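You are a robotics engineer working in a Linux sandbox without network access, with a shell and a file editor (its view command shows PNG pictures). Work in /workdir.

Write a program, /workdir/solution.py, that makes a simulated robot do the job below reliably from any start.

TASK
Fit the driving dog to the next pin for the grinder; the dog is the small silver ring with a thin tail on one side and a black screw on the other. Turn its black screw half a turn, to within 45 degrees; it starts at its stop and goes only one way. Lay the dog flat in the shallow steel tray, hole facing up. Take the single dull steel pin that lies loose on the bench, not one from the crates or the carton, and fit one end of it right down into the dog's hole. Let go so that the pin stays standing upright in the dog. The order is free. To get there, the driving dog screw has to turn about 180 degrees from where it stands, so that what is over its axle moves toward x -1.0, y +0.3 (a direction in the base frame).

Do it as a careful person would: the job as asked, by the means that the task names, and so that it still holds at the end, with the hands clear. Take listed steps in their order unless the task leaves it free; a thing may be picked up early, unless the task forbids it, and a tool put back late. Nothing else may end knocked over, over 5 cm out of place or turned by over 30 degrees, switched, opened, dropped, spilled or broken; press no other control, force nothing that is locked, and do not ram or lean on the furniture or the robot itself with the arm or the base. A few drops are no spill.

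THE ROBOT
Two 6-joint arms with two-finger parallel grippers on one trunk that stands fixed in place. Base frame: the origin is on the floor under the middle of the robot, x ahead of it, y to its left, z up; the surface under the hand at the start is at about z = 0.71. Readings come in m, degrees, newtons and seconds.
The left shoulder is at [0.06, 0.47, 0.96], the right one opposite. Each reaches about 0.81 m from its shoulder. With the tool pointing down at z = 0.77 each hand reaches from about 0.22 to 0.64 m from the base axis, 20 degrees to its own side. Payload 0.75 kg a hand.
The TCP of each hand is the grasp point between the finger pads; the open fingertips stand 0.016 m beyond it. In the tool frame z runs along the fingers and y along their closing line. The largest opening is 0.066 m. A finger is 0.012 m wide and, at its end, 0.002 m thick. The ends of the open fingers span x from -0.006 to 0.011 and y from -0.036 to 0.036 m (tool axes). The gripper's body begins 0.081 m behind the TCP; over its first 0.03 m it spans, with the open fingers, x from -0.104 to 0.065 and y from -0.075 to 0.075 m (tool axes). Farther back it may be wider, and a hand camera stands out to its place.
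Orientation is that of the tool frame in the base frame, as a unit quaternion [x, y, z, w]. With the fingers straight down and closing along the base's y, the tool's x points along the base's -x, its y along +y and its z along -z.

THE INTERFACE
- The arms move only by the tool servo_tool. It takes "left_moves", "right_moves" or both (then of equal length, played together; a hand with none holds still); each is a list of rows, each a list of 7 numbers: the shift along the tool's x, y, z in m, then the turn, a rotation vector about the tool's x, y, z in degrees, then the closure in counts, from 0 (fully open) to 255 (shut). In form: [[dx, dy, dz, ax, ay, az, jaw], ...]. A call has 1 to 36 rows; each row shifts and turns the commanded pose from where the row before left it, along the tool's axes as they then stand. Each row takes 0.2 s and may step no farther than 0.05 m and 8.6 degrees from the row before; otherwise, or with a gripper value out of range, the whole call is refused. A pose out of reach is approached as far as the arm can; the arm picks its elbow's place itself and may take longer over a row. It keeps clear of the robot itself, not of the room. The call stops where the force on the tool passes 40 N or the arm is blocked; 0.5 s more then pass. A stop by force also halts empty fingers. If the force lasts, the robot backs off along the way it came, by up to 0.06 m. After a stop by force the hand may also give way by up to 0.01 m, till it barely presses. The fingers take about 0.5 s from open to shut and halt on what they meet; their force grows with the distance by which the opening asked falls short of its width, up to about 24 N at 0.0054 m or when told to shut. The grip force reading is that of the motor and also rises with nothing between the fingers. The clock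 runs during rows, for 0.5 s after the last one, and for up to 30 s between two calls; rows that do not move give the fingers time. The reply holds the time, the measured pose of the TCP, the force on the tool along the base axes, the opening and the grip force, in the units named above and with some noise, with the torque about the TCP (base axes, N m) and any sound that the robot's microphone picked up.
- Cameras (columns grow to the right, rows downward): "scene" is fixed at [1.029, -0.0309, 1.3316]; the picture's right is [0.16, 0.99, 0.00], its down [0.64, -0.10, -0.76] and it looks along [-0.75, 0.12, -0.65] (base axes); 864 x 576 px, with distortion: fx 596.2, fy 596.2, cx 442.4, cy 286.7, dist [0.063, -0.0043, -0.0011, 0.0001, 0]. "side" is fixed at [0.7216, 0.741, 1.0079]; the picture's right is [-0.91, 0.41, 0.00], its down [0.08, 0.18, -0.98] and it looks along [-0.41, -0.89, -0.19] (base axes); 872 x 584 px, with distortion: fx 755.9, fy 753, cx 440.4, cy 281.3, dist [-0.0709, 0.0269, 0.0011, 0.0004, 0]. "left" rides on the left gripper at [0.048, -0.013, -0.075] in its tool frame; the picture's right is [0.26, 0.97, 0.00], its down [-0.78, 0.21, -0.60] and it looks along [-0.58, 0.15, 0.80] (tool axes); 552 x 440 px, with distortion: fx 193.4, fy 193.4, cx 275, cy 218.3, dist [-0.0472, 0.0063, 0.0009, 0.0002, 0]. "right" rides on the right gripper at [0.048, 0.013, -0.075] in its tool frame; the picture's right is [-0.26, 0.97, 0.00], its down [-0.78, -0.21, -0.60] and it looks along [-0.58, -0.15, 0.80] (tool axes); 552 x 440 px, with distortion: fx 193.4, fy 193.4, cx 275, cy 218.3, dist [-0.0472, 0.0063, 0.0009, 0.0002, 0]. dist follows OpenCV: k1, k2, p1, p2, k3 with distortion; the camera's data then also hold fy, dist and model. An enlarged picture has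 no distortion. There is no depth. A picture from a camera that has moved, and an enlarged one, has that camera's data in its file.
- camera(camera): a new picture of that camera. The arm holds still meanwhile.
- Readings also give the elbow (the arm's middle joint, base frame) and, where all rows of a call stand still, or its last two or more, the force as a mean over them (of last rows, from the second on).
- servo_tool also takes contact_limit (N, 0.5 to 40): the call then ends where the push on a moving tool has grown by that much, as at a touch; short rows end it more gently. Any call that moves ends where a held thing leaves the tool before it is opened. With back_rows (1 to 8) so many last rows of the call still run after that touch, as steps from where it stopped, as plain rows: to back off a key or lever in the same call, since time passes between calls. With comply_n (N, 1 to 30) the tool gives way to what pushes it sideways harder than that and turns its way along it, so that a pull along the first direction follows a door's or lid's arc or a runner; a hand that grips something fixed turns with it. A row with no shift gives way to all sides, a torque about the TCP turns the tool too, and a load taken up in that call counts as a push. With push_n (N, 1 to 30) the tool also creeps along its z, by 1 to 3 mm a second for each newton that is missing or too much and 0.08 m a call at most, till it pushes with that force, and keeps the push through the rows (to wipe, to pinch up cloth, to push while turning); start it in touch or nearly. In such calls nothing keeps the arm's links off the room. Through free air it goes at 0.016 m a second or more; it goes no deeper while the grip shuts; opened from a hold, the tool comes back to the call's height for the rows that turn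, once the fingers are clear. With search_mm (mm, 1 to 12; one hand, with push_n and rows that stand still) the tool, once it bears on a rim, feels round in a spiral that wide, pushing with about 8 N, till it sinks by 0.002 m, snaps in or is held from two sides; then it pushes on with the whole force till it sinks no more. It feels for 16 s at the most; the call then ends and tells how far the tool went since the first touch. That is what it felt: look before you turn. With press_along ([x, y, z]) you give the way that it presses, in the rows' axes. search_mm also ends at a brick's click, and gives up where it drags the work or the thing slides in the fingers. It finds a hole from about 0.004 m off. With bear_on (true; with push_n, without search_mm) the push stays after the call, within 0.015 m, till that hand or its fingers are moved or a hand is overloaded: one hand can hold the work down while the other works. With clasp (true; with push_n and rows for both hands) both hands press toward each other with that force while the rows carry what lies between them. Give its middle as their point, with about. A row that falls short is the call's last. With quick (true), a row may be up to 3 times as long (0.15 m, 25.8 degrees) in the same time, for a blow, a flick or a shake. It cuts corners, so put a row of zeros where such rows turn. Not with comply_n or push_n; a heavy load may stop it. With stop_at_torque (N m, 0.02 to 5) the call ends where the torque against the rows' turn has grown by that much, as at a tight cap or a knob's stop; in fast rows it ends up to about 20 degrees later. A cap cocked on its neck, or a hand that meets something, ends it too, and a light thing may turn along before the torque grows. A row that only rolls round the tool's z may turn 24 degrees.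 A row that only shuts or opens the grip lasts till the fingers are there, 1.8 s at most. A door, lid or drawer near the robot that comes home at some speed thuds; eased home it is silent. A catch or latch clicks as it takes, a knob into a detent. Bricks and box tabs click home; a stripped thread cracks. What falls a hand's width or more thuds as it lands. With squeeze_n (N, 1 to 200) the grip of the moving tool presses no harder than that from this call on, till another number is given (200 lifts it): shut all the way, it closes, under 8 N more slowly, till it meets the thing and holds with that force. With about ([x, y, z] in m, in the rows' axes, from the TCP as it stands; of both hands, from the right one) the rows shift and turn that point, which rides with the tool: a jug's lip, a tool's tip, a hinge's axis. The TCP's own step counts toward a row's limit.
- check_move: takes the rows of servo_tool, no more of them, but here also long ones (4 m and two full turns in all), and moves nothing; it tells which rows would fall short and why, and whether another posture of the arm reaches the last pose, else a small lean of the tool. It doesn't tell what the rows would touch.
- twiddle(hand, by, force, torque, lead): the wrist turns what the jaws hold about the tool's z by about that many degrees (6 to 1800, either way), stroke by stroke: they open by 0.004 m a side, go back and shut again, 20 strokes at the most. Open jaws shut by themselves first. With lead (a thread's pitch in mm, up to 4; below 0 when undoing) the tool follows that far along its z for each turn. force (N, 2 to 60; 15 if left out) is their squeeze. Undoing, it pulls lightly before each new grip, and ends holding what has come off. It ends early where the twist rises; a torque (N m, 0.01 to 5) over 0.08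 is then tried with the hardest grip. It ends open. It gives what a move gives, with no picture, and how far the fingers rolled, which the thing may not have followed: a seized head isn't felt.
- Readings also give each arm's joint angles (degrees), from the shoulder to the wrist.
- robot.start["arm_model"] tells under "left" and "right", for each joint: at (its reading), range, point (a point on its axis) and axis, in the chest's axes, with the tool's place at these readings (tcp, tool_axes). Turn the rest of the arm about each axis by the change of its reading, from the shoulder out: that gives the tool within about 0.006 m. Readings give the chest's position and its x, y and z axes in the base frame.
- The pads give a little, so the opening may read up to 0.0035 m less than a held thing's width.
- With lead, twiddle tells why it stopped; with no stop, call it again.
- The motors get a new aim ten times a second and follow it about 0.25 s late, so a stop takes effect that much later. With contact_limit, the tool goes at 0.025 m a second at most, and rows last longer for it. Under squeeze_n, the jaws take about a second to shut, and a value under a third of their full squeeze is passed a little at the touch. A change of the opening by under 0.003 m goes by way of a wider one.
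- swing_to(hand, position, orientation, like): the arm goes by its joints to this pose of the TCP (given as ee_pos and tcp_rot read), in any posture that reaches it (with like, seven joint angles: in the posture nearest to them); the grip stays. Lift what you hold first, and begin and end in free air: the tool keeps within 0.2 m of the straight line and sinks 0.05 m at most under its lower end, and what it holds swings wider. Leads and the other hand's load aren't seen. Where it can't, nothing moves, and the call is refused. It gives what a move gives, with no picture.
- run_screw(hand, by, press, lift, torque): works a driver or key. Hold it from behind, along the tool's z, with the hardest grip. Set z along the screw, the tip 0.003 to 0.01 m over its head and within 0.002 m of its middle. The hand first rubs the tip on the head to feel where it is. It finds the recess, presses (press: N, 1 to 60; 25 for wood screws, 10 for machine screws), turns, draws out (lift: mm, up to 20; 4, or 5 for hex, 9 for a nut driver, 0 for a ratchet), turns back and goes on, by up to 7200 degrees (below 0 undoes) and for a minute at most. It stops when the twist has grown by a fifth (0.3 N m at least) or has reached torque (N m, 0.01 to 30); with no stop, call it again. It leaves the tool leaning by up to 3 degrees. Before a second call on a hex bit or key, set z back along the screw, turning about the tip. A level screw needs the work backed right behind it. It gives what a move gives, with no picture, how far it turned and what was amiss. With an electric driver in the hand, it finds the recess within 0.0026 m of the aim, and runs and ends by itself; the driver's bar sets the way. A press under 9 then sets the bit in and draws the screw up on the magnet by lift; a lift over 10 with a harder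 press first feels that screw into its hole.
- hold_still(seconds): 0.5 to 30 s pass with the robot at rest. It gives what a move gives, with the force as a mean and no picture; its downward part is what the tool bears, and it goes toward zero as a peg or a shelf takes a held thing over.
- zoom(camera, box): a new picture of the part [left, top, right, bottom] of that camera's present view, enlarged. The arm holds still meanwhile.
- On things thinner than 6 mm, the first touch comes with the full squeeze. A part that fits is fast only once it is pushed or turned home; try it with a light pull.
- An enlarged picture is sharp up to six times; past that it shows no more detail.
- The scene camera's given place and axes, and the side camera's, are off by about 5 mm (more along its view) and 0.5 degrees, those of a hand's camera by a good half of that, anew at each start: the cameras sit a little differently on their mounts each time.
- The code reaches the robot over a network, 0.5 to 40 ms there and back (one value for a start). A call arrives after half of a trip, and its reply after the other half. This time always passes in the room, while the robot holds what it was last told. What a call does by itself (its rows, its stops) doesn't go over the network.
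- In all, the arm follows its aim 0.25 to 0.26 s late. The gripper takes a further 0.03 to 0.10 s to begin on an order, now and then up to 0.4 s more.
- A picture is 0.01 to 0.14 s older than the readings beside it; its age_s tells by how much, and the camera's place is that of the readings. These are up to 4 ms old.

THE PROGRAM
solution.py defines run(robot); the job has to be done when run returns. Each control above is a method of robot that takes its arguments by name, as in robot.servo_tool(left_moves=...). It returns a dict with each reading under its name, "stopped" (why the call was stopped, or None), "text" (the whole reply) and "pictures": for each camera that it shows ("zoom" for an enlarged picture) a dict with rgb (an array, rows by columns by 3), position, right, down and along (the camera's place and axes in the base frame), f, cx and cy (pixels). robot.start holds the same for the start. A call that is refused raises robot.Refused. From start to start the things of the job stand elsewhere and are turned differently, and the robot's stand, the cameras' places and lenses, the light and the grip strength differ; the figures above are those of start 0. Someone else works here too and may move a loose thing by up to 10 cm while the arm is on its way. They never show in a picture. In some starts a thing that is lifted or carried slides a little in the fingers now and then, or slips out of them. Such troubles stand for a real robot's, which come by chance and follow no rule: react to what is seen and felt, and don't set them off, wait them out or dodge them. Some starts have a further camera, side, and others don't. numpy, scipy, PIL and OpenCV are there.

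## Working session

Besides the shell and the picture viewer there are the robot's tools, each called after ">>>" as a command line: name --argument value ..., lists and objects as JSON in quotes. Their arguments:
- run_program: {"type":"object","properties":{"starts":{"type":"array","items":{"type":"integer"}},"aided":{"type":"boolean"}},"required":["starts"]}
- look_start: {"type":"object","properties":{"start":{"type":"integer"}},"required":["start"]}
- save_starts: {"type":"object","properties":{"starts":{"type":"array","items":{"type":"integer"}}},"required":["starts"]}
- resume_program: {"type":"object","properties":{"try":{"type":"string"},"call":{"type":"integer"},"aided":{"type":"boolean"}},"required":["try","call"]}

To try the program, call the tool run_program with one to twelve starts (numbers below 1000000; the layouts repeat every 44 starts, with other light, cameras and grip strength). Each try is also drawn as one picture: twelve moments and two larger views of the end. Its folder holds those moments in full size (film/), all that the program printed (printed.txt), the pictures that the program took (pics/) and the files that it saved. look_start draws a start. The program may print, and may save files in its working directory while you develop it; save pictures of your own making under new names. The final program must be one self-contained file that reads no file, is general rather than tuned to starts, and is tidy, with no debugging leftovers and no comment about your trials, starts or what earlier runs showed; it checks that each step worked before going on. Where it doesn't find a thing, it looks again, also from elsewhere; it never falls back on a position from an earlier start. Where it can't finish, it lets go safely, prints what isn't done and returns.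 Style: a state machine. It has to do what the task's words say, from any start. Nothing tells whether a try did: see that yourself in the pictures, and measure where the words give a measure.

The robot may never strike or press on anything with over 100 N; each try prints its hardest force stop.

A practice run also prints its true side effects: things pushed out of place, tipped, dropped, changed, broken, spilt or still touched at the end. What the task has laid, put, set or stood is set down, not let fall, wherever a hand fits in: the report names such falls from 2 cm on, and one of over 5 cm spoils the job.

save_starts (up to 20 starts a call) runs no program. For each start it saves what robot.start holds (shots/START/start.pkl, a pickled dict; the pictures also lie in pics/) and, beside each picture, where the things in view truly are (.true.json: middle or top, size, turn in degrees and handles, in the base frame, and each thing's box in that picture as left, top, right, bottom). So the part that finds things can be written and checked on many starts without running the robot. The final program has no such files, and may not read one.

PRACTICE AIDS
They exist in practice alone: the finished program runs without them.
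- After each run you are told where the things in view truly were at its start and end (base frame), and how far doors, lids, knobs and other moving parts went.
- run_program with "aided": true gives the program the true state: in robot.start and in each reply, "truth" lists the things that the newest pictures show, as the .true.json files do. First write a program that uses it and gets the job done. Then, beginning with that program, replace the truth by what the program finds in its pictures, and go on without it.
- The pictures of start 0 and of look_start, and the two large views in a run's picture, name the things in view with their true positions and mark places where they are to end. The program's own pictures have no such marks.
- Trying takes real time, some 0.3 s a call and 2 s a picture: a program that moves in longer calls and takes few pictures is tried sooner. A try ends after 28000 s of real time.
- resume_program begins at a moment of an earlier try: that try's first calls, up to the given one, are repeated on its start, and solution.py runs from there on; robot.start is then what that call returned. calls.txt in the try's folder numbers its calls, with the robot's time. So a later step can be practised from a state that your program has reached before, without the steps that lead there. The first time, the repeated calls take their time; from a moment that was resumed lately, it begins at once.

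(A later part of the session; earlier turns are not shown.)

```bash
cd /workdir/dev; cat job.py
```

```text
from plan import *
from collections import Counter
from contextlib import suppress
from enum import Enum

# --------------------------------------------------------------------------- the job

State = Enum("State", "PREPARE SURVEY CHOOSE REACH GRIP SET_ASIDE OFFER_SCREW TURN_SCREW LAY_DOG AIM_PIN LINE_UP "
                      "ENTER SEAT RELEASE INSPECT RETAKE FINISH RECOVER GIVE_UP DONE")


class Job:
    """The state machine. Each state is the method of its name and returns the next state."""

    HALF_TURN = 180
    PARK = np.array([10., 5, 85, 0, 85, 0])
    MOST_SETBACKS, MOST_VISITS = 7, 50

    def __init__(self, robot):
        self.arms = {side: Arm(robot, side) for side in ("left", "right")}
        self.arms["left"].partner, self.arms["right"].partner = self.arms["right"], self.arms["left"]
        self.world = World(self.arms, View.of(robot.start["pictures"]["scene"]))
        self.eyes = Eyes(robot, self.arms, self.world)
        self.planner = Planner(self.arms, self.world)
        self.troubles = (Setback, robot.Refused, LookupError, ValueError)
        self.state = State.PREPARE
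        self.turned, self.releases, self.pin_stands = 0.0, [], False
        self.pick = self.bearing = self.mouth = None

    def run(self):
        visits, setbacks = Counter(), Counter()
        while (state := self.state) is not State.DONE:
            visits[state] += 1
            if visits[state] > self.MOST_VISITS or max(setbacks.values(), default=0) > self.MOST_SETBACKS:
                state = State.GIVE_UP
            report(self, state)
            try:
                self.state = getattr(self, state.name.lower())()
            except self.troubles as trouble:
                print(f"{state.name}: {trouble}")
                trace("SETBACK", state.name, trouble, _blame(trouble))
                setbacks[state] += 1
                self.planner.variety = 2 * (setbacks[state] - 1)
                self.state = State.RECOVER

    # What is known

    @property
    def holder(self):
        return next((arm for arm in self.arms.values() if arm.load), None)

    @property
    def screw_turned(self):
        return self.turned > self.HALF_TURN - 15

    @property
    def dog_laid(self):
        return DOG in self.world.resting and self.world.in_tray(apply(self.world.resting[DOG], DOG.core), 0.004)

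    @property
    def pin_released(self):
        return PIN in self.world.resting and angle(self.world.resting[PIN][:3, 0], -EZ) < 45

    @property
    def wanted(self):
        return PIN if self.screw_turned and self.dog_laid else DOG

    @property
    def missing(self):
        return [model for model in (TRAY, DOG, PIN) if model not in [*self.world.resting, *self.eyes.loads]]

    @property
    def foot(self):
        """The held pin's lower end, in mm from the mouth of the hole: toward the screw, aside and up."""
        return 1000 * apply(inv(self.mouth) @ self.holder.held, PIN.HALF * EX)

    # Shared steps

    def travel(self, arm, joints):
        if abs(joints - arm.joints).max() > 2:
            arm.anchor()
            arm.land(self.planner.route(arm, joints), 0.7 if arm.load else 1.0)
            trace("   travel", arm.side, joints, "miss", arm.joints - joints)
        if abs(joints - arm.joints).max() > 20:
            raise Setback(f"the {arm.side} arm did not arrive")

    def park(self, *arms):
        for arm in arms:
            if not arm.load:
                self.travel(arm, self.PARK)

    def watch(self, arm, target, elevation):
        """Bring an empty hand's camera to bear on a point, if that can be done."""
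        viewpoint = None if arm.load else self.planner.viewpoint(arm, target, elevation)
        if viewpoint:
            self.travel(arm, viewpoint.joints)
        return bool(viewpoint)

    def lookouts(self):
        """The cameras to search with: first as they stand, then with the arms out of the way, then from close by."""
        yield from ("scene", "left", "right")
        self.park(*self.arms.values())
        yield "scene"
        for x, y in ((0.4, 0.1), (0.55, 0.25), (0.6, -0.05), (0.32, 0.3)):
            for arm in self.arms.values():
                self.park(arm.partner)
                if self.watch(arm, np.array([x, y * np.sign(arm.chain.shoulder[1]), self.world.bench]), 65):
                    yield arm.side

    def confirm(self, model, *cameras):
        if not any(self.eyes.look(camera, model) for camera in cameras):
            self.world.forget(model)
            raise Setback(f"the {model.name} doesn't show where it was")

    def look_closer(self, model):
        place = self.world.resting[model][:3, 3]
        arm = min(self.arms.values(), key=lambda arm: np.linalg.norm(arm.chain.shoulder - place))
        self.park(arm.partner)
        self.watch(arm, place, 65)
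        self.confirm(model, arm.side)

    def seize(self):
        arm, model = self.pick.arm, self.pick.model
        arm.set_opening(0)
        del self.world.resting[model]
        if not arm.grips(self.pick.width):
            raise Setback(f"the fingers shut to {arm.opening:.4f} m, which isn't the {model.name}'s width")
        arm.load = model

    def check_load(self, arm):
        """See how the load now sits in the fingers."""
        fit = self.eyes.examine(arm.side, arm.load, arm.held, 3, 3)
        if fit:
            arm.grasp = squared(arm.load, inv(arm.pose) @ fit.pose)

    def put_down(self, arm, place):
        model = arm.load
        self.check_load(arm)
        arm.settle(raised(place, 0.01) @ inv(arm.grasp), 0.0015)
        self.check_load(arm)
        for depth in (0.002, 0.005, 0.008, 0.011):
            arm.line(raised(place, -depth) @ inv(arm.grasp), free=False)
            trace("   put", offset(place, arm.held))
            if (arm.held - place)[2, 3] > 0.0025 - depth:
                break
        self.world.assume(model, self.world.lying(model, arm.held), 4)
        arm.withdraw(0.08)
        self.confirm(model, arm.side, "scene")

    def lower(self):
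        """Sink straight down till the load rests on whatever is beneath it, and let go there."""
        arm = self.holder
        start = arm.pose
        for depth in np.arange(0.004, start[2, 3] - self.world.bench + 0.01, 0.004):
            arm.line(raised(start, -depth), free=False)
            if (arm.pose - start)[2, 3] > 0.004 - depth:
                break
        arm.withdraw(0.05)

    def standing(self, foot, lean):
        """The tool's pose that has the pin's foot at a place, counted as in foot, and leans it toward the screw."""
        place = apply(self.mouth, np.array(foot) / 1000)
        return upright(place, self.bearing, lean, heading(self.mouth[:3, 0])) @ inv(self.holder.grasp)

    def rub(self, ahead, aside, lean, press):
        self.holder.rub(self.standing((ahead, aside, self.foot[2]), lean), press)
        trace("      rub", ahead, aside, lean, *where(self))

    def regauge(self, doubt, end=PIN.HALF):
        """Correct by sight where the hole is in the holding arm's reckoning, and how the pin stands in its fingers."""
        arm, astray = self.holder, pose(self.world.hole - self.mouth[:3, 3])
        gauged = self.eyes.gauge(astray @ arm.held, end, doubt)
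        if gauged is None:
            raise Setback("no camera shows the pin and the dog together")
        shift = apply(arm.held, PIN.HALF * EX) - apply(gauged, PIN.HALF * EX)
        self.mouth[:3, 3] = self.world.hole + shift
        arm.grasp = inv(arm.pose) @ pose(shift) @ gauged

    # States

    def prepare(self):
        unplaced = [arm for arm in self.arms.values() if not self.eyes.fit_mount(arm)]
        self.park(*unplaced)
        if not all([self.eyes.fit_mount(arm) for arm in unplaced]):
            raise Setback("a hand's camera doesn't show its fingertips; its given place has to do")
        return State.SURVEY

    def survey(self):
        if not self.missing:
            return State.CHOOSE
        for camera in self.lookouts():
            self.eyes.find(camera, self.missing)
            if not self.missing:
                for arm in self.arms.values():
                    if arm.aim is None:
                        self.eyes.look(arm.side, TRAY)
                return State.CHOOSE
        raise Setback("not found: " + ", ".join(model.name for model in self.missing))

    def choose(self):
        if not self.holder:
            return State.REACH
        if self.holder.load is not self.wanted or not self.pick.working:
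            return State.SET_ASIDE
        if self.wanted is PIN:
            return State.AIM_PIN
        return State.LAY_DOG if self.screw_turned else State.OFFER_SCREW

    def reach(self):
        model = self.wanted
        pick = self.planner.pick(model)
        if not pick:
            self.look_closer(model)
            pick = self.planner.pick(model)
        if not pick:
            self.world.forget(model)
            raise Setback(f"no hand can take the {model.name} where it lies")
        self.pick = pick
        trace("   pick", pick.arm.side, pick.model.name, pick.working, round(pick.cost, 1), pick.joints, pick.grip[:3, 2], 1000 * pick.grip[:3, 3])
        self.park(pick.arm.partner)
        self.travel(pick.arm, pick.joints)
        self.confirm(model, pick.arm.side)
        return State.GRIP

    def grip(self):
        arm, model = self.pick.arm, self.pick.model
        planned = self.world.resting[model] @ self.pick.grip
        cost, joints = self.planner.picking(arm, model, self.pick.width, planned[None])
        if np.isinf(cost[0]) or abs(joints[0] - arm.joints).max() > 40:
            return State.REACH
        arm.set_opening(self.pick.width + SPARE)
        arm.settle(approach(planned)[1], 0.002)
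        self.confirm(model, arm.side)
        lying = self.world.resting[model]
        if gap(lying @ self.pick.grip, planned)[0] > 0.005:
            return State.GRIP
        arm.settle(lying @ self.pick.grip, tries=3)
        trace("   at", offset(arm.pose, lying @ self.pick.grip))
        self.seize()
        self.world.vacated.append((model, lying))
        arm.grasp = squared(model, inv(arm.pose) @ lying)
        arm.line(raised(arm.pose, LIFT))
        self.check_load(arm)
        return State.CHOOSE

    def set_aside(self):
        arm = self.holder
        onward = self.planner.onward(arm.load) if arm.load is self.wanted and not self.missing else [0, 0]
        spot = self.planner.put(arm, *self.planner.spots(arm.load, onward))
        if not spot:
            raise Setback(f"no place to put the {arm.load.name} down")
        self.park(arm.partner)
        self.travel(arm, spot[1])
        self.put_down(arm, spot[0])
        return State.CHOOSE

    def offer_screw(self):
        meeting = self.planner.meeting(self.holder, self.HALF_TURN - self.turned)
        if not meeting:
            return State.SET_ASIDE
        self.park(self.holder.partner)
        self.travel(self.holder, meeting.joints)
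        self.check_load(self.holder)
        trace("   meeting", 1000 * self.holder.held[:3, 3], self.holder.held[:3, 0])
        return State.TURN_SCREW

    def turn_screw(self):
        holder, turner = self.holder, self.holder.partner
        dog, degrees = holder.held, self.HALF_TURN - self.turned
        cost, joints, rolls = self.planner.turning(turner, dog[None], degrees)
        best = cheapest(cost[0], joints[0])
        if not best:
            raise Setback("the free hand can't reach the screw")
        roll = rolls[best.index]
        self.travel(turner, best.joints)
        for scatter, stance, opening in (((18, 3), on_screw(roll + 90, 0.02), WIDEST),
                                         ((3, 1.5), on_screw(roll, 0.02), 0.035),
                                         ((2, 0.2), on_screw(roll), 0.035),
                                         ((1, 0.2), on_screw(roll), 0)):
            fit = self.eyes.examine(turner.side, DOG, dog, *scatter)
            if fit:
                dog = fit.pose
            elif turner.opening > 0.05:
                raise Setback("the free hand's camera doesn't show the screw")
            turner.settle(dog @ stance, 0.0015 if opening else 0.0007)
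            turner.set_opening(opening)
        if not turner.grips(2 * DOG.HEAD):
            raise Setback("the fingers missed the screw's head")
        for share in (0.25, 0.5, 0.75, 1):
            before = inv(holder.pose) @ turner.pose
            try:
                turner.line(dog @ on_screw(roll + share * degrees), free=False)
            finally:
                if holder.grips(self.pick.width):
                    self.turned += rotvec(inv(before) @ inv(holder.pose) @ turner.pose)[2]
            trace("   turned", round(self.turned, 1), turner.opening, holder.opening, truth_text(turner.reply.get("truth")))
            if not turner.grips(2 * DOG.HEAD):
                raise Setback("the fingers came off the screw's head")
        turner.withdraw(0.05)
        return State.CHOOSE

    def lay_dog(self):
        arm = self.holder
        self.park(arm.partner)
        self.check_load(arm)
        berth = self.planner.put(arm, *self.planner.berths())
        if not berth:
            return State.SET_ASIDE
        within_tray = inv(self.world.resting[TRAY]) @ berth[0]
        trace("   berth", 1000 * within_tray[:3, 3], heading(within_tray[:3, 0]))
        self.travel(arm, berth[1])
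        self.confirm(TRAY, arm.side, "scene")
        berth = self.planner.put(arm, (self.world.resting[TRAY] @ within_tray)[None], 0)
        if not berth or abs(berth[1] - arm.joints).max() > 20:
            return State.LAY_DOG
        arm.line(raised(berth[0], 0.03) @ inv(arm.grasp))
        self.put_down(arm, berth[0])
        return State.CHOOSE

    def aim_pin(self):
        arm, hole, screw = self.holder, self.world.hole, self.world.screw
        cost, joints, ways = self.planner.inserting(arm, hole[None], arm.grasp[None], screw)
        best = cheapest(cost[0, :, 0], joints[0, :, 0])
        if not best:
            return State.SET_ASIDE
        self.park(arm.partner)
        self.travel(arm, best.joints)
        self.watch(arm.partner, hole, 38)
        self.confirm(TRAY, arm.partner.side, "scene", arm.side)
        if not any([self.eyes.look(camera, DOG) for camera in (arm.partner.side, "scene", arm.side)]):
            self.confirm(DOG, arm.partner.side)
        moved = np.linalg.norm(self.world.hole - hole) > 0.015 or abs(wrap(self.world.screw - screw)) > 15
        if moved or not self.dog_laid:
            return State.CHOOSE
        self.check_load(arm)
        self.bearing, self.mouth = ways[best.index][0], flat(*self.world.hole, ways[best.index][1])
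        return State.LINE_UP

    def line_up(self):
        self.holder.settle(self.standing((0, 0, 26), LEAN), 0.003)
        self.regauge((8, 8, 6))
        for _ in range(3):
            self.holder.settle(self.standing((-3, 0, 13), LEAN), 0.002)
            self.regauge((2, 2, 0.7))
            if np.linalg.norm(self.foot - (-3, 0, 13)) < 4:
                return State.ENTER
        raise Setback("the pin doesn't come over the hole")

    def enter(self):
        """Dip the low edge of the leaning pin into the hole, and rub on till the hole has centred it."""
        self.holder.settle(self.standing((-3, 0, 4), LEAN))
        trace("      hover", *where(self))
        self.holder.line(self.standing((-3, 0, 0.5), LEAN), free=False)
        for ahead, aside in ((-2.5, 0), (-1.5, 0), (-0.5, 0), (0.5, 0),
                             (-0.5, 1), (-0.5, -1), (1.5, 0), (-0.5, 2), (-0.5, -2)):
            self.rub(ahead, aside, LEAN, 1.5)
            if ahead > -1 and self.foot[2] < -3.5:
                break
        return State.SEAT

    def seat(self):
        """Right the pin as it sinks. The lean keeps its foot away from the screw's tip, which stands into the hole."""
        for lean in (11, 8, 5, 3, 1, 0, -1.5, 0, 1.5, 0):
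            before = self.foot[2]
            self.rub(0, 0, lean, 2.5)
            if self.foot[2] > -1.5 or (lean == 0 and before - 0.7 < self.foot[2] < -12):
                break
        if self.foot[2] < -9:
            self.regauge((5, 5, 5), -PIN.HALF)
        if self.foot[2] > -9 or np.linalg.norm(self.foot[:2]) > 8:
            raise Setback("the pin has not gone down the hole")
        return State.RELEASE

    def release(self):
        self.releases.append(self.holder.pose)
        self.world.assume(PIN, upright(self.world.hole - 2 * DOG.REST * EZ, self.bearing), 0)
        self.holder.withdraw(0.05)
        return State.INSPECT

    def inspect(self):
        seated = self.world.resting[PIN]
        gauged = self.eyes.gauge(seated, -PIN.HALF, (5, 5, 5))
        if gauged is None:
            self.world.forget(PIN)
            raise Setback("the pin doesn't show standing in the dog")
        trace("   stands", offset(seated, gauged))
        self.pin_stands = (gauged - seated)[2, 3] < 0.0035
        if self.pin_stands:
            return State.FINISH
        return State.RETAKE if len(self.releases) < 3 else State.GIVE_UP

    def retake(self):
        self.pick.arm.settle(self.releases[-1])
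        self.seize()
        return State.SEAT

    def finish(self):
        self.park(self.pick.arm.partner, self.pick.arm)
        print(f"Done: the screw is turned by {self.turned:.0f} degrees and the pin stands in the dog, in the tray.")
        return State.DONE

    def recover(self):
        for arm in self.arms.values():
            if arm.load and arm.opening < 0.002:
                arm.load = None
        for arm in self.arms.values():
            if not arm.load and arm.jaw:
                arm.withdraw(0.04)
        if arm := self.holder:
            lowest = apply(arm.held, arm.load.core)[:, 2].min() - self.world.bench
            if lowest < 0.03:
                arm.line(raised(arm.pose, LIFT - lowest), free=False)
        if self.pin_stands:
            return State.FINISH
        return State.INSPECT if self.pin_released else State.SURVEY

    def give_up(self):
        for let_go in (self.set_aside, self.set_aside, self.lower):
            with suppress(*self.troubles):
                self.recover()
            with suppress(*self.troubles):
                if self.holder:
                    let_go()
        for arm in self.arms.values():
            with suppress(*self.troubles):
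                if arm.jaw:
                    arm.withdraw(0.04)
                self.park(arm)
        left = {"turning the screw": self.screw_turned, "laying the dog in the tray": self.dog_laid,
                "standing the pin in the dog": self.pin_stands}
        print("Stopped. Not done:", ", ".join(step for step, done in left.items() if not done) or "parking the arms")
        return State.DONE


def run(robot):
    Job(robot).run()
```

```bash
cd /workdir/dev; cat arm.py; cat eyes.py
```

```text
from vision import *

# --------------------------------------------------------------------------- arms

WIDEST = 0.066


class Setback(Exception):
    """A step did not work out; the state machine takes stock and goes on from what it finds."""


class Arm:
    """Moves one soft arm. A joint sags under weight, and slides only when its aim leads it by enough."""

    LEAD = np.array([0.16, 0.38, 0.38, 0.2, 0.23, 0.12])
    LEARNING = np.array([0.1, 0.3, 0.15, 0.1, 0.12, 0.05])
    HULL = np.vstack([corners((-0.03, 0.03), np.linspace(-0.078, 0.078, 5), (-0.072, -0.1)),
                      corners([0.065], (-0.028, 0.028), (-0.068, -0.1)),
                      corners((-0.07, -0.106), (-0.027, 0.027), [-0.082]),
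                      corners([-0.125], (-0.027, 0.027), (-0.11, -0.14))])

    def __init__(self, robot, side):
        self.robot, self.side = robot, side
        self.chain = Chain(robot.start["arm_model"][side], np.array(robot.start["chest position"]))
        self.trim, self.lead = np.array([0.03, 0.12, 0, 0, 0, 0]), self.LEAD
        self.jaw = 0
        self.partner = self.aim = self.load = self.grasp = None
        self.read(robot.start)
        self.mount = inv(self.pose) @ View.of(robot.start["pictures"][side]).frame

    @property
    def pose(self):
        return self.chain.forward(self.joints)

    @property
    def held(self):
        return self.pose @ self.grasp

    def as_read(self, joints):
        return self.chain.forward(joints - self.chain.bias)

    def grips(self, width):
        return -0.004 < self.opening - width < 0.003

    def body(self, poses, opening, laden=False):
        """Points on fingers, hand and forearm for each tool pose, and the margin that each needs."""
        parts = [(Fingers(opening).skin(), 0.003), (self.HULL, 0.014), (np.outer((-0.13, -0.165, -0.2), EZ), 0.055)]
        if laden and self.load:
            parts.append((apply(self.grasp, self.load.core), 0.009))
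        hand = apply_each(poses, np.vstack([points for points, _ in parts]).astype(np.float32))
        wrist = hand[..., -1:, :]
        forearm = wrist + np.arange(0.05, 0.26, 0.05)[:, None] * unit(self.chain.shoulder + 0.08 * EZ - wrist)
        margins = [margin for points, margin in parts for _ in points] + [0.045] * forearm.shape[-2]
        return np.concatenate([hand, forearm.astype(np.float32)], -2), np.array(margins, np.float32)

    def boxes(self):
        """The room that hand and forearm now take up."""
        T, places, _ = self.chain.frames(self.joints)
        half = self.opening / 2 + 0.02
        hand = [Solid.box((-0.02, 0.02), (-half, half), (-0.07, 0.016)),
                Solid.box((-0.03, 0.065), (-0.078, 0.078), (-0.11, -0.068)),
                Solid.box((-0.125, 0), (-0.027, 0.027), (-0.14, -0.08)),
                Solid.box((-0.05, 0.05), (-0.05, 0.05), (-0.25, -0.1))]
        forearm = Solid.box((0, self.chain.fore), (-0.05, 0.05), (-0.05, 0.05))
        return [box.moved(T) for box in hand] + [forearm.moved(pose(places[2]) @ swing(EX, places[4] - places[2]))]

    def read(self, reply):
        joints = np.array(reply[self.side + "_joint angles"], float)[Chain.MOVING]
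        J = self.chain.jacobian(joints)[:3]
        finer = 1000 * (reply[self.side + "_ee_pos"] - self.as_read(joints)[:3, 3])
        self.joints = joints + J.T @ np.linalg.solve(J @ J.T + np.eye(3), finer)
        self.opening = reply[self.side + "_opening"]
        self.reply = reply  # dev

    def call(self, control, **arguments):
        reply = control(**arguments)
        self.read(reply)
        self.partner.read(reply)
        if reply["stopped"]:
            self.aim = None
            raise Setback(f"the {self.side} arm was stopped: {reply['stopped']}")
        for arm in (self, self.partner):
            if arm.load and arm.opening < 0.002:
                raise Setback(f"the {arm.load.name} has left the {arm.side} hand")

    def anchor(self):
        """Rows only add to the commanded pose, so give it a known value."""
        aim = self.aim_for(self.joints)
        T = self.as_read(aim)
        self.call(self.robot.swing_to, hand=self.side, position=T[:3, 3].tolist(),
                  orientation=Rotation.from_matrix(T[:3, :3]).as_quat().tolist())
        self.aim = aim

    def aim_for(self, joints, ways=0, press=0):
        """The aim that slides the joints the given ways to these angles, or holds them there, pressing down (N)."""
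        T, places, axes = self.chain.frames(joints)
        masses = (places[2], apply(T, (-0.01, 0, -0.1)), T[:3, 3])
        elbow, hand, tip = (-np.cross(axes, mass - places)[:, 2] for mass in masses)
        weight = (self.load.WEIGHT if self.load else 0) - press
        sag = elbow * (0, 1.7, 0, 0, 0, 0) + hand * (0, 2.5, 0.8, 4, 0.8, 0) + weight * tip * (0, 0.3, 0.25, 1, 0.6, 0)
        return joints + self.trim - sag + ways * (self.lead + sag * (0, 0.5, 0, 0, 0, 0))

    def play(self, stations, pace=1.0):
        """Lead the aim through joint stations."""
        if self.aim is None:
            self.anchor()
        rows, aim, last = [], self.aim, self.as_read(self.aim)
        for station in stations:
            change = station - aim
            sweep = np.array([gap(self.as_read(aim + s * change), self.as_read(aim + (s + 0.2) * change))
                              for s in (0, 0.4, 0.8)]).max(axis=0) * 5
            count = int(max(sweep[0] / 0.03, sweep[1] / 6.5, abs(change).max() / 8) / pace) + 1
            for s in np.arange(1, count + 1) / count:
                here = self.as_read(aim + s * change)
                step, last = inv(last) @ here, here
                rows.append([float(v) for v in (*step[:3, 3], *rotvec(step))] + [self.jaw])
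            aim = station
        self.aim = None
        for first in range(0, len(rows), 36):
            self.call(self.robot.servo_tool, **{self.side + "_moves": rows[first:first + 36]})
        self.aim = aim

    def land(self, stations, pace=1.0, free=True):
        """Go through joint stations, leading each joint by its friction, and rest at the last with slack joints."""
        ways = np.clip(np.diff(np.vstack([self.joints, *stations]), axis=0) / 0.08, -1, 1)
        aims = [self.aim_for(station, way) for station, way in zip(stations, ways)]
        began = self.joints  # dev
        self.play(aims + [aims[-1]] * 2 + [self.aim_for(stations[-1])], pace)
        _move(self, began, stations, ways, aims, free)  # dev
        if free:
            lesson = self.LEARNING * np.clip(stations[-1] - self.joints, -0.5, 0.5)
            self.trim += lesson
            self.lead = np.clip(self.lead + lesson * ways[-1], 0.3 * self.LEAD, 2 * self.LEAD)

    def line(self, T, free=True):
        """Move straight to a pose. Only a move through free air tells how the joints need trimming."""
        start, joints, stations = self.pose, self.joints, []
        distance, degrees = gap(start, T)
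        count = int(max(distance / 0.012, degrees / 4)) + 1
        for s in np.r_[[0.25] * int(distance > 0.004), 1:count + 1] / count:
            joints = self.chain.follow(blend(start, T, s), joints)
            stations.append(joints)
        if self.chain.room(np.array(stations)).min() < min(-0.5, self.chain.room(self.joints) - 0.1):
            raise Setback(f"the {self.side} arm can't reach")
        self.land(stations, 0.6, free)

    def settle(self, T, within=0.001, tries=4):
        for _ in range(tries):
            self.line(T)
            if gap(self.pose, T)[0] < within:
                break

    def rub(self, T, press):
        """Slide to a nearby pose while pressing down, and let the shoulder follow whatever gives way beneath."""
        goal = self.chain.follow(T, self.joints)
        sliding = self.aim_for(goal, np.clip((goal - self.joints) / 0.08, -1, 1), press)
        sinking = self.aim_for(goal, np.eye(6)[1], press)
        self.play([sliding] * 3 + [sinking] * 4 + [self.aim_for(goal)], 0.35)

    def set_opening(self, width):
        self.jaw = int(np.clip(round(255 * (1 - width / WIDEST)), 0, 255))
        self.play([self.aim_for(self.joints) if self.aim is None else self.aim] * 3)

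    def withdraw(self, distance):
        """Let go, back off along the fingers and open wide."""
        self.load = None
        self.set_opening(self.opening + 0.016)
        self.line(backed(self.pose, distance))
        self.set_opening(WIDEST)
from arm import *

# --------------------------------------------------------------------------- looking


class World:
    """A Kalman filter over the joints' biases, the scene camera's error, the bench's height and what rests on it."""

    SLOTS = {"left": slice(0, 6), "right": slice(6, 12), "scene": slice(12, 18), "bench": slice(18, 19),
             DOG: slice(19, 22), PIN: slice(22, 25), TRAY: slice(25, 28)}
    JOINT_DOUBT = [1.5, 0.8, 1.2, 2.5, 2.0, 2.5]

    def __init__(self, arms, scene):
        self.arms, self.scene = arms, scene.frame
        self.doubt = np.diag(np.array(self.JOINT_DOUBT * 2 + [9] * 3 + [0.6] * 3 + [2] + [300] * 9) ** 2)
        self.bench = BENCH
        self.resting, self.vacated, self.letdowns, self.bins = {}, [], [], red_bins(scene)
        for side, arm in arms.items():
            H = np.zeros((3, len(self.doubt)))
            H[:, self.SLOTS[side]] = arm.chain.jacobian(arm.joints)[:3]
            self.absorb(H, np.zeros(3), 36 * np.eye(3))

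    @property
    def hole(self):
        return apply(self.resting[DOG], DOG.REST * EZ)

    @property
    def screw(self):
        """The heading from the dog's hole to its screw."""
        return heading(self.resting[DOG][:3, 0])

    def camera(self, name):
        return self.scene if name == "scene" else self.arms[name].pose @ self.arms[name].mount

    def boxes(self, *without):
        return [box.moved(T) for model, T in self.resting.items() if model not in without for box in model.boxes]

    def beyond_known(self, points):
        """How far points lie outside the part of the bench that the things have shown to be there."""
        known = np.vstack([apply(T, 0.6 * model.bounds) for model, T in self.vacated + list(self.resting.items())])
        sides = ConvexHull(known[:, :2]).equations
        return (points[..., :2] @ sides[:, :2].T + sides[:, 2]).max(axis=-1)

    def in_tray(self, points, slack=0.0):
        return TRAY in self.resting and TRAY.depth_inside(apply(inv(self.resting[TRAY]), points)).min() > -slack

    def lying(self, model, T):
        """The pose of a thing lying flat beneath a given one."""
        floor = TRAY.FLOOR if model is not TRAY and self.in_tray(T[:3, 3]) else 0
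        return flat(T[0, 3], T[1, 3], self.bench + floor + model.REST, heading(T[:3, 0]))

    def assume(self, model, T, doubt=300):
        slot = self.SLOTS[model]
        self.doubt[slot], self.doubt[:, slot] = 0, 0
        self.doubt[slot, slot] = doubt ** 2 * np.eye(3)
        self.resting[model] = T

    def forget(self, model):
        self.letdowns.append((model, self.resting.pop(model)))

    def distrust(self, camera, model, T):
        """What speaks against a find: it was given up there before, or it shows in line with something else."""
        eye = self.camera(camera)[:3, 3]
        beyond = eye + 1.5 * (apply(T, model.core) - eye)
        in_line = np.any([box.grown(0.003).hides(eye, beyond) for box in self.boxes(model) + self.bins], axis=0)
        again = sum(other is model and gap(T, before)[0] < 0.03 for other, before in self.letdowns)
        return 0.1 * again + 0.25 * in_line.mean() ** 2

    def absorb(self, H, miss, noise):
        gain = self.doubt @ H.T @ np.linalg.inv(H @ self.doubt @ H.T + noise)
        keep = np.eye(len(gain)) - gain @ H
        self.doubt = keep @ self.doubt @ keep.T + gain @ noise @ gain.T
        change = {name: (gain @ miss)[slot] for name, slot in self.SLOTS.items()}
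        for side, arm in self.arms.items():
            arm.chain.bias += change[side]
        self.scene = pose(change["scene"][:3] / 1000) @ turn(change["scene"][3:], self.scene[:3, 3]) @ self.scene
        self.bench += change["bench"][0] / 1000
        for model, T in self.resting.items():
            x, y, yaw = change[model]
            self.resting[model] = pose(np.array([x, y, change["bench"][0]]) / 1000) @ T @ turn(yaw * EZ)

    def leverage(self, camera, model, place):
        """How the filter's unknowns show in a camera's sighting of a thing."""
        H = np.zeros((6, len(self.doubt)))
        if camera == "scene":
            lever = np.radians(np.cross(np.eye(3), 1000 * (place - self.scene[:3, 3])).T)
            H[:, self.SLOTS[camera]] = np.block([[np.eye(3), lever], [np.zeros((3, 3)), np.eye(3)]])
        else:
            H[:, self.SLOTS[camera]] = self.arms[camera].chain.jacobian(self.arms[camera].joints, place)
        H[[0, 1, 5], self.SLOTS[model]] = -np.eye(3)
        H[2, self.SLOTS["bench"]] = -1
        return H

    def scatter(self, camera, model):
        """By how many millimetres and degrees a camera may see a resting thing off its believed pose."""
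        H = self.leverage(camera, model, self.resting[model][:3, 3])
        spread = np.sqrt(np.diag(H @ self.doubt @ H.T))
        return 3 + spread[:3].max(), 0.5 + spread[3:5].max()

    def sight(self, camera, model, fit):
        """Take in a sighting of a thing that lies flat. False, and nothing changes, if it can't be lying so."""
        ray = 1000 * (fit.pose - self.camera(camera))[:3, 3]
        noise = 4 * fit.covariance + np.diag([0.8] * 3 + [0.4] * 3) ** 2
        noise[:3, :3] += 0.008 ** 2 * np.outer(ray, ray)
        if model is TRAY:
            noise *= 5 / fit.seen ** 2
        if model is PIN:
            noise[3:, 3:] += 1e4 * np.outer(fit.pose[:3, 0], fit.pose[:3, 0])
        H = self.leverage(camera, model, fit.pose[:3, 3])
        record(self, camera, model, fit)
        before = self.doubt.copy(), dict(self.resting)
        self.doubt[self.SLOTS[camera], self.SLOTS[camera]] += 0.08 ** 2 * np.eye(6)
        for moved in [False] * (model in self.resting) + [True] * bool(fit.seen > 0.7):
            if moved:
                self.assume(model, self.lying(model, fit.pose))
            miss = offset(fit.pose, self.resting[model])
            surprise = miss @ np.linalg.solve(H @ self.doubt @ H.T + noise, miss)
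            trace("      sight", camera, model.name, miss, round(surprise, 1))
            if surprise < (16 if moved else 30):
                self.absorb(H, miss, noise)
                return True
        self.doubt, self.resting = before
        return False


class Eyes:
    """Takes pictures and finds the things in them."""

    def __init__(self, robot, arms, world):
        self.robot, self.arms, self.world = robot, arms, world
        self.wide = {name: View.of(robot.start["pictures"][name]) for name in ("scene", "left", "right")}

    @property
    def loads(self):
        return [arm.load for arm in self.arms.values()]

    def screens(self, *without):
        fingers = [solid.moved(arm.pose) for arm in self.arms.values() for solid in Fingers(arm.opening).solids]
        loads = [box.moved(arm.held) for arm in self.arms.values() if arm.load and arm.load not in without
                 for box in arm.load.boxes]
        return [solid.grown(0.0008) for solid in fingers + loads + self.world.boxes(*without)]

    def covers(self, camera, points):
        """The share of some points that lie in a camera's field."""
        wide = self.wide[camera]
        wide.frame = self.world.camera(camera)
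        return wide.holds(wide.project(points)).mean()

    def zoom(self, camera, points, margin):
        """An enlarged picture of some points with a margin (m) round them."""
        wide = self.wide[camera]
        wide.frame = self.world.camera(camera)
        pixels = wide.project(points)
        pad = margin * wide.focus / max((points.mean(axis=0) - wide.eye) @ wide.frame[:3, 2], 0.03)
        low, high = np.clip([pixels.min(axis=0) - pad, pixels.max(axis=0) + pad], 0, wide.size)
        size = wide.size * np.clip(((high - low) / wide.size).max(), 1 / 7, 0.99)
        low = np.clip((low + high - size) / 2, 0, wide.size - size)
        reply = self.robot.zoom(camera=camera, box=[int(v) for v in (*low, *(low + size))])
        view = View.of(reply["pictures"]["zoom"])
        view.frame = wide.frame
        return view

    def fit_mount(self, arm):
        """Place a hand's camera by the fingertips in its picture."""
        fingers = Fingers(arm.opening)
        view = self.zoom(arm.side, apply(arm.pose, fingers.bounds), 0.012)
        fit = locate(view, fingers, arm.pose, (3, 3, 3, 0.3, 0.3, 0.3), 0.01)
        show("fingers", view, fingers, arm.pose, fit)
        if fit.quality > 0.5:
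            arm.mount = inv(fit.pose) @ view.frame
        return fit.quality > 0.5

    def examine(self, camera, model, guess, millimetres, degrees, any_yaw=False):
        """The fit of a thing near a guess in an enlarged picture, or None if it doesn't show there."""
        if self.covers(camera, apply(guess, model.bounds)) < 0.4:
            return None
        reach = 0.012 + 0.002 * millimetres
        view = self.zoom(camera, apply(guess, model.bounds), reach)
        view.screens = self.screens(model)
        spread = [millimetres] * 3 + [0.01 if model is PIN else degrees, degrees, degrees if model in self.loads else 3]
        fit = locate(view, model, guess, spread, reach, yaws=range(0, 360, 12) if any_yaw else (0,))
        show(f"{camera} {model.name}", view, model, guess, fit)
        return fit if fit.quality > model.SURE and fit.seen > 0.3 else None

    def look(self, camera, model):
        """Whether a thing lies about where it is believed to; the sighting is taken in."""
        fit = self.examine(camera, model, self.world.resting[model], *self.world.scatter(camera, model), model is DOG)
        return bool(fit) and self.world.sight(camera, model, fit)

    def find(self, camera, models):
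        """Search all of the bench that a camera shows."""
        view = View.of(self.robot.camera(camera=camera)["pictures"][camera])
        millimetres, degrees = (14, 0.8) if camera == "scene" else (10, 2.5)
        for model in models:
            view.frame, view.screens = self.world.camera(camera), self.screens(model)
            rated = []
            for score, guess in candidates(view, model):
                trace("   candidate", model.name, round(score, 2), guess[:3, 3] * 1000, heading(guess[:3, 0]))
                if fit := self.examine(camera, model, guess, millimetres, degrees, model is DOG):
                    trust = fit.quality - model.SURE - self.world.distrust(camera, model, fit.pose)
                    if trust > 0:
                        rated.append((score + trust, fit))
                    if trust > 0.15 and fit.seen > 0.8:
                        break
            for _, fit in sorted(rated, key=lambda item: -item[0]):
                if self.world.sight(camera, model, fit):
                    break

    def gauge(self, pin, end, doubt):
        """The standing pin's pose against the dog, by all cameras that show both. The doubt (mm) is that of one end."""
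        dog, expected = self.world.resting[DOG], apply(pin, end * EX)
        facts = [(*normal, 0, error / 1000) for normal, error in zip(np.eye(3), doubt)]
        planes = [0.15 * pin[:3, 1], 0.15 * pin[:3, 2]]
        for camera in self.wide:
            if self.covers(camera, np.array([self.world.hole, expected])) < 1:
                continue
            view = self.zoom(camera, np.vstack([apply(dog, DOG.bounds), apply(pin, np.outer((0.03, end), EX))]), 0.014)
            screens = self.screens(PIN, DOG)
            screens += [box for arm in self.arms.values() if arm.side != camera for box in arm.boxes()[1:]]
            view.screens = screens + [PIN.solids[0].moved(pin)]
            ring = locate(view, DOG, dog, (6, 6, 6, 1, 1, 6), 0.018)
            astray = pose((ring.pose - dog)[:3, 3])
            view.screens = screens + [box.moved(ring.pose) for box in DOG.boxes]
            stick = locate(view, PIN, astray @ pin, (*doubt[::-1], 0.01, 2, 2), 0.002 * max(doubt))
            show(camera + " stick", view, PIN, astray @ pin, stick)
            view.screens = screens + [PIN.solids[0].grown(0.0005).moved(stick.pose)]
            ring = refine(view, DOG, ring.pose, ring.pose, (2, 2, 2, 0.5, 0.5, 2), NARROW)
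            show(camera + " ring", view, DOG, dog, ring)
            if stick.quality < 0.4 or ring.quality < 0.35 or min(stick.seen, ring.seen) < 0.25:
                continue
            ray, eye = apply(stick.pose, end * EX) - view.eye, view.eye + (dog - ring.pose)[:3, 3]
            across, pixel = unit(np.cross(stick.pose[:3, 0], ray)), np.linalg.norm(ray) / view.focus[0]
            for normal, error in ((across, 0.00005 + 0.4 * pixel), (unit(np.cross(ray, across)), 0.0002 + pixel)):
                facts.append((*normal, normal @ (eye - expected), error))
            planes.append(across)
        if len(planes) < 3:
            return None
        axis = np.linalg.svd(np.array(planes))[2][-1]
        shift = consensus(np.array(facts))
        trace("   gauge", 1000 * (expected + shift - self.world.hole), "shift", 1000 * shift, "res", 1000 * (np.array(facts)[3:, :4] @ (*shift, -1)), "lean", np.degrees(axis[:2] * np.sign(axis[2]) + pin[:2, 0]), np.degrees(np.array(planes)[2:] @ axis))
        return pose(shift) @ swing(pin[:3, 0], axis * np.sign(axis @ pin[:3, 0]), expected) @ pin
```

```bash
cd /workdir/dev; cat tplan.py; cat pl.sh; cat head.txt; cat shapes.py; cat /workdir/lg.sh
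```

```text
import sys,time
from dbg import start,truth
import sol
from sol import *
cv2.setNumThreads(1)
class R:
    Refused=KeyError
def sim(s,rng=None):
    r=R(); r.start=start(s); J=Job(r); W=J.world; P=J.planner; t=truth(s)
    for m in (TRAY,DOG,PIN): W.assume(m,t[m.name],1)
    if rng is not None:
        m=(DOG,PIN)[rng.integers(2)]
        while True:
            a=rng.uniform(0,7);T=pose(rng.uniform(.03,.1)*np.array([np.cos(a),np.sin(a),0]))@t[m.name]@turn(rng.uniform(-30,30)*EZ)
            if clearance(apply(T,m.core),0.015,P.obstacles(m))>0 and T[0,3]>0.24: break
        W.assume(m,T,1)
    out=[f'{s:2d} bins{len(W.bins)}']+([f'{m.name}->{T[:2,3]}'] if rng is not None else [])
    def go(a,q):
        if abs(q-a.joints).max()>2:
            st=P.route(a,q); z=max(a.chain.forward(x)[2,3] for x in st)
            if a.load: out.append(f'[z{z-.71:.2f} dq{abs(q-a.joints).max():.0f}{"X" if q[4]*a.joints[4]<0 else ""}]')
            a.joints=q.copy()
    def park(a): go(a,Job.PARK)
    def setpose(a,T): a.joints=a.chain.follow(T,a.joints)
    def put(a,spot):
        park(a.partner); go(a,spot[1]); W.assume(a.load,spot[0],1); setpose(a,backed(spot[0]@inv(a.grasp),.08)); a.load=None
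    def aside(a):
        spot=P.put(a,*P.spots(a.load,P.onward(a.load)))
        if not spot: raise Setback('nospot')
        out.append(f'aside({spot[0][0,3]:.2f},{spot[0][1,3]:.2f},{heading(spot[0][:3,0]):.0f})'); put(a,spot)
    t0=time.time()
    try:
        for k in range(7):
            p=P.pick(J.wanted)
            if not p: raise Setback('nopick')
            a=p.arm; z=p.grip[:3,2]
            out.append(f'| {a.side[0]}:{p.model.name}{"" if p.working else "~"} c{p.cost:.1f} tilt{-np.degrees(np.arcsin(p.grip[2,0])):.0f} lean{np.degrees(np.arcsin(p.grip[2,1])):.0f}')
            park(a.partner); go(a,p.joints); L=W.resting[p.model]; del W.resting[p.model]; W.vacated.append((p.model,L))
            a.load=p.model; a.grasp=squared(p.model,inv(p.grip)); setpose(a,raised(L@p.grip,LIFT))
            if not p.working: aside(a); continue
            if p.model is DOG:
                if not J.screw_turned:
                    m=P.meeting(a,180)
                    if not m: out.append('NOMEET'); aside(a); continue
                    go(a,m.joints); c,j,ro=P.turning(a.partner,a.held[None],180); b=cheapest(c[0],j[0]); go(a.partner,b.joints)
                    out.append(f'meet({a.held[0,3]:.2f},{a.held[1,3]:.2f},{a.held[2,3]-.71:.2f},y{heading(a.held[:3,0]):.0f},p{np.degrees(np.arcsin(a.held[2,0])):.0f},r{ro[b.index]})c{b.cost:.1f}')
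                    for sh in (.25,.5,.75,1): setpose(a.partner,a.held@on_screw(ro[b.index]+180*sh,.05))
                    J.turned=180
                park(a.partner); b=P.put(a,*P.berths())
                if not b: out.append('NOBERTH'); aside(a); continue
                put(a,b); out.append('laid')
            else:
                c,j,be=P.inserting(a,W.hole[None],a.grasp[None],W.screw); b=cheapest(c[0,:,0],j[0,:,0]); go(a,b.joints)
                v=P.viewpoint(a.partner,W.hole,38); out.append(f'ins c{b.cost:.1f} a{wrap(be[b.index][0]-heading(W.hole-a.chain.shoulder)):.0f} skew{wrap(be[b.index][1]-W.screw):.0f} rel{wrap(W.screw-be[b.index][0]):.0f} q2 {a.joints[1]:.0f} q5 {a.joints[4]:.0f} {a.chain.follow(upright(W.hole,be[b.index][0])@inv(a.grasp),a.joints)[4]:.0f}')
                if v:
                    go(a.partner,v.joints); d=W.hole-W.camera(a.partner.side)[:3,3]; out.append(f'view d{np.linalg.norm(d):.2f} az{wrap(heading(d)-be[b.index][0]):.0f}')
                else: out.append('NOVIEW')
                setpose(a,backed(raised(a.pose,-.044),.05)); a.load=None; W.assume(PIN,upright(W.hole-.014*EZ,0),0); park(a.partner); park(a)
                break
        else: out.append('LOOP')
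    except Setback as e: out.append(f'FAIL {e}')
    print(*out,f'{time.time()-t0:.0f}s',flush=True)
if __name__=='__main__':
    for s in eval(sys.argv[1]): sim(s%44,np.random.default_rng(s) if s>=44 else None)
#!/bin/bash
cd /workdir/dev
(OMP_NUM_THREADS=1 python3 tplan.py "range($1,$2,2)" > p0.txt & OMP_NUM_THREADS=1 python3 tplan.py "range($1+1,$2,2)" > p1.txt; wait); sort -n p0.txt p1.txt > p.txt
"""Fit the driving dog to the loose pin.

One hand takes the dog by its ring and holds it out low over the bench, and the other gives the screw half a turn.
The dog is laid in the tray. Then the pin is taken, stood up, rubbed down into the hole and let go.

The things are found by matching their edges in the pictures, and each sighting also corrects the arms' readings.
Grips, places and ways are chosen by reach and clearance. Job, at the end of the file, is the state machine:

    PREPARE > SURVEY > CHOOSE, which goes by what is done and what is held:
        REACH > GRIP                  take the thing that is wanted next
        SET_ASIDE                     put it where a hand can get a better grip
        OFFER_SCREW > TURN_SCREW
        LAY_DOG
        AIM_PIN > LINE_UP > ENTER > SEAT > RELEASE > INSPECT (> RETAKE > SEAT) > FINISH

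A step that fails its check leads to RECOVER and from there back to SURVEY; too many failures lead to GIVE_UP.
Units are metres and degrees unless told otherwise, and poses are 4 x 4 matrices.
"""
from kin import *
from scipy.spatial import ConvexHull

# --------------------------------------------------------------------------- shapes


def segment(a, b, count):
    """Sample points along a straight edge, each with its tangent."""
    a, b = np.asarray(a, float), np.asarray(b, float)
    s = (np.arange(count)[:, None] + 0.5) / count
    return np.hstack([a + s * (b - a), np.tile(unit(b - a), (count, 1))])


def circle(axis, at, radius, count):
    """Sample points round an axis through the origin, each with its tangent."""
    phase = np.linspace(0, 2 * np.pi, count, endpoint=False)[:, None]
    spoke = np.cos(phase) * EY + np.sin(phase) * np.cross(axis, EY)
    return np.hstack([at * axis + radius * spoke, np.cross(axis, spoke)])


def flanks(axis, start, end, radius, count, eye):
    """The two lines that bound a cylinder as seen from the eye."""
    across = eye - (eye @ axis) * axis
    ratio = radius / max(np.linalg.norm(across), radius)
    front = unit(across)
    side = np.cross(axis, front) * np.sqrt(1 - ratio ** 2)
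    feet = [radius * (ratio * front + sign * side) for sign in (-1, 1)]
    return np.vstack([segment(foot + start * axis, foot + end * axis, count) for foot in feet])


def corners(xs, ys, zs):
    return np.array([(x, y, z) for x in xs for y in ys for z in zs], float)


class Solid:
    """A convex body, as the half-spaces that bound it."""

    def __init__(self, planes):
        self.planes = planes

    @classmethod
    def around(cls, points):
        return cls(np.unique(ConvexHull(points).equations.round(7), axis=0))

    @classmethod
    def box(cls, *spans):
        low, high = np.sort(spans).T
        return cls(np.column_stack([np.vstack([np.eye(3), -np.eye(3)]), np.r_[-high, low]]))

    @classmethod
    def rod(cls, axis, start, end, radius, bevel=0.0):
        rings = [(start, radius - bevel), (start + bevel, radius), (end - bevel, radius), (end, radius - bevel)]
        return cls.around(np.vstack([circle(axis, at, r, 20)[:, :3] for at, r in rings])).grown(-0.0001)

    def moved(self, T):
        return Solid(self.planes @ inv(T))

    def grown(self, margin):
        return Solid(self.planes - (0, 0, 0, margin))

    def hides(self, eye, points):
        outside = points @ self.planes[:, :3].T + self.planes[:, 3]
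        rate = (eye - points) @ self.planes[:, :3].T + 1e-12
        cut = -outside / rate
        return np.where(rate < 0, cut, 0).max(axis=1, initial=0) < np.where(rate > 0, cut, 1).min(axis=1, initial=1)


class Shape:
    """A thing known by its edges."""

    def weights(self, points):
        """What an edge counts at each sample; it is negative where there should be none."""
        return np.ones(len(points))

    def merit(self, points, support):
        return support.mean()


class Dog(Shape):
    """Origin in the middle of the ring, x toward the screw, z along the hole."""

    name = "dog"
    RING, REST, WEIGHT = 0.017, 0.007, 0.9
    TAIL, TAIL_END = 0.0035, -0.050
    HEAD, HEAD_START, HEAD_END = 0.0067, 0.023, 0.034
    period, yaw_step, SURE = 360, 8, 0.4
    bounds = corners((TAIL_END, HEAD_END), (-RING, RING), (-REST, REST))
    solids = [Solid.rod(EZ, -REST, REST, RING, 0.001), Solid.rod(EX, TAIL_END, HEAD_START, TAIL - 0.0005),
              Solid.rod(EX, HEAD_START, HEAD_END, HEAD - 0.0003)]
    boxes = [Solid.box((-RING, RING), (-RING, RING), (-REST, REST)),
             Solid.box((TAIL_END, HEAD_END), (-HEAD, HEAD), (-HEAD, HEAD))]
    core = np.vstack([circle(EZ, 0, RING, 12), segment((TAIL_END - 0.004, 0, 0), (HEAD_END + 0.006, 0, 0), 10)])[:, :3]
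    rims = np.vstack([circle(EZ, s * z, r, n) for s in (-1, 1) for z, r, n in
                      ((0.007, 0.016, 36), (0.006, 0.017, 36), (0.007, 0.007, 20))]
                     + [circle(EX, TAIL_END, TAIL - 0.0005, 8), circle(EX, HEAD_START, HEAD - 0.0002, 18),
                        circle(EX, HEAD_END, HEAD - 0.0002, 18)])
    halo = np.vstack([segment((-0.06, s * 0.018, 0), (-0.03, s * 0.018, 0), 3) for s in (-1, 1)]
                     + [segment((-0.03, s * 0.04, 0), (0.05, s * 0.04, 0), 6) for s in (-1, 1)]
                     + [segment((x, -0.012, 0), (x, 0.012, 0), 4) for x in (-0.066, 0.054)])[:, :3]

    def edges(self, eye):
        return np.vstack([self.rims, flanks(EZ, -0.006, 0.006, self.RING, 5, eye),
                          flanks(EX, self.TAIL_END + 0.001, -self.RING, self.TAIL, 12, eye),
                          flanks(EX, self.HEAD_START, self.HEAD_END, self.HEAD, 6, eye)])


class Pin(Shape):
    """Origin in the middle, x along the pin."""

    name = "pin"
    HALF, REST, WEIGHT = 0.075, 0.006, 1.3
    period, yaw_step, SURE = 180, 1.5, 0.36
    bounds = corners((-HALF, HALF), (-REST, REST), (-REST, REST))
    solids = [Solid.rod(EX, -HALF, HALF, REST, 0.001)]
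    boxes = [Solid.box((-HALF, HALF), (-REST, REST), (-REST, REST))]
    core = np.outer(np.linspace(-HALF, HALF, 16), EX)
    rims = np.vstack([circle(EX, s * x, r, 20) for s in (-1, 1) for x, r in ((0.075, 0.005), (0.074, 0.006))])
    halo = np.vstack([segment((-0.08, y, 0), (0.08, y, 0), 6) for y in (-0.03, -0.02, 0.02, 0.03)]
                     + [segment((x, -0.012, 0), (x, 0.012, 0), 6) for x in (-0.092, 0.092)])[:, :3]

    def edges(self, eye):
        parts = ((0, 0.074, 18), (0.079, 0.092, 6))
        sides = [flanks(EX, s * a, s * b, self.REST, n, eye) for a, b, n in parts for s in (-1, 1)]
        return np.vstack([self.rims] + sides)

    def weights(self, points):
        return np.where(abs(points[:, 0]) < self.HALF + 0.001, 1, -2)

    def merit(self, points, support):
        """Its own stripes and any long edge match the flanks, so the poorer end counts as much as all the rest."""
        real = self.weights(points) > 0
        whole = support[real].sum() / max(real.sum(), 20)
        ends = [support[near & real].mean() - support[near & ~real].sum() / 12
                for near in (points[:, 0] < -0.0735, points[:, 0] > 0.0735) if (near & real).sum() > 6]
        return (whole + min(ends, default=whole)) / 2


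class Tray(Shape):
    """Origin in the middle of the rim, x along the long side."""

    name = "tray"
    LONG, WIDE, WALL, REST, FLOOR = 0.1, 0.065, 0.003, 0.025, 0.003
    PROFILE = np.array([(0.3, -0.3), (2.6, -0.3), (0.5, -24), (3.2, -21.8), (6.2, -22)]) / 1000
    period, yaw_step, SURE = 180, 1.5, 0.42
    bounds = core = corners((-LONG, LONG), (-WIDE, WIDE), (-REST, 0))
    boxes = [Solid.box((-LONG, LONG), (WIDE - WALL, WIDE), (-REST, 0)),
             Solid.box((LONG - WALL, LONG), (-WIDE, WIDE), (-REST, 0))]
    boxes += [wall.moved(turn(180 * EZ)) for wall in boxes]
    solids = [part.grown(-0.0008) for part in boxes + [Solid.box((-LONG, LONG), (-WIDE, WIDE), (-REST, FLOOR - REST))]]
    halo = circle(EZ, 0, 1, 24)[:, :3] * (0.17, 0.135, 0)

    def edges(self, eye):
        lines = []
        for inset, z in self.PROFILE:
            x, y = self.LONG - inset, self.WIDE - inset
            for s in (-1, 1):
                lines += [segment((0.008 - x, s * y, z), (x - 0.008, s * y, z), 14),
                          segment((s * x, 0.008 - y, z), (s * x, y - 0.008, z), 10)]
        return np.vstack(lines)

    def depth_inside(self, points):
        """How far points, in the tray's frame, lie within its walls."""
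        return (np.array([self.LONG, self.WIDE]) - self.WALL - abs(points[..., :2])).min(axis=-1)


class Fingers(Shape):
    """The two fingers at a given opening, in the tool frame."""

    TIP = np.array([(-1.3, -0.25, 16), (8.5, -0.15, 16.2), (8.5, 1.35, 16.2), (-1.3, 1.35, 16)]) / 1000
    KNEE = np.array([(-17, 4.1, -28), (17.8, 2.75, -28), (17.8, 19.9, -28), (-17, 19.9, -28)]) / 1000
    ROOT = corners((-0.029, 0.027), (0.007, 0.026), (-0.044, -0.056))
    PARTS = [Solid.around(np.vstack([TIP, KNEE])), Solid.around(np.vstack([KNEE, ROOT]))]

    def __init__(self, opening):
        self.sides = [pose((0, s * opening / 2, 0), np.diag([1, s, 1])) for s in (-1, 1)]
        self.solids = [part.grown(-0.0003).moved(side) for part in self.PARTS for side in self.sides]
        self.bounds = corners((-0.008, 0.012), (-opening / 2 - 0.006, opening / 2 + 0.006), (0, 0.016))

    def edges(self, eye):
        lines = [(self.TIP[0], self.TIP[1], 8)] + [(a, a + 0.5 * (b - a), 12) for a, b in zip(self.TIP, self.KNEE)]
        return np.vstack([segment(apply(side, a), apply(side, b), n) for a, b, n in lines for side in self.sides])

    def skin(self):
        points = np.vstack([*np.linspace(self.TIP, self.KNEE, 7), self.ROOT[::2]])
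        return np.vstack([apply(side, points) for side in self.sides])


DOG, PIN, TRAY = Dog(), Pin(), Tray()
#!/bin/bash
# compact log
sed -E "s/\{'[^}]*\}//; s/screw:[-0-9.]+ //; s/ +/ /g" runs/$1/out.txt | cut -c1-${2:-170}
```

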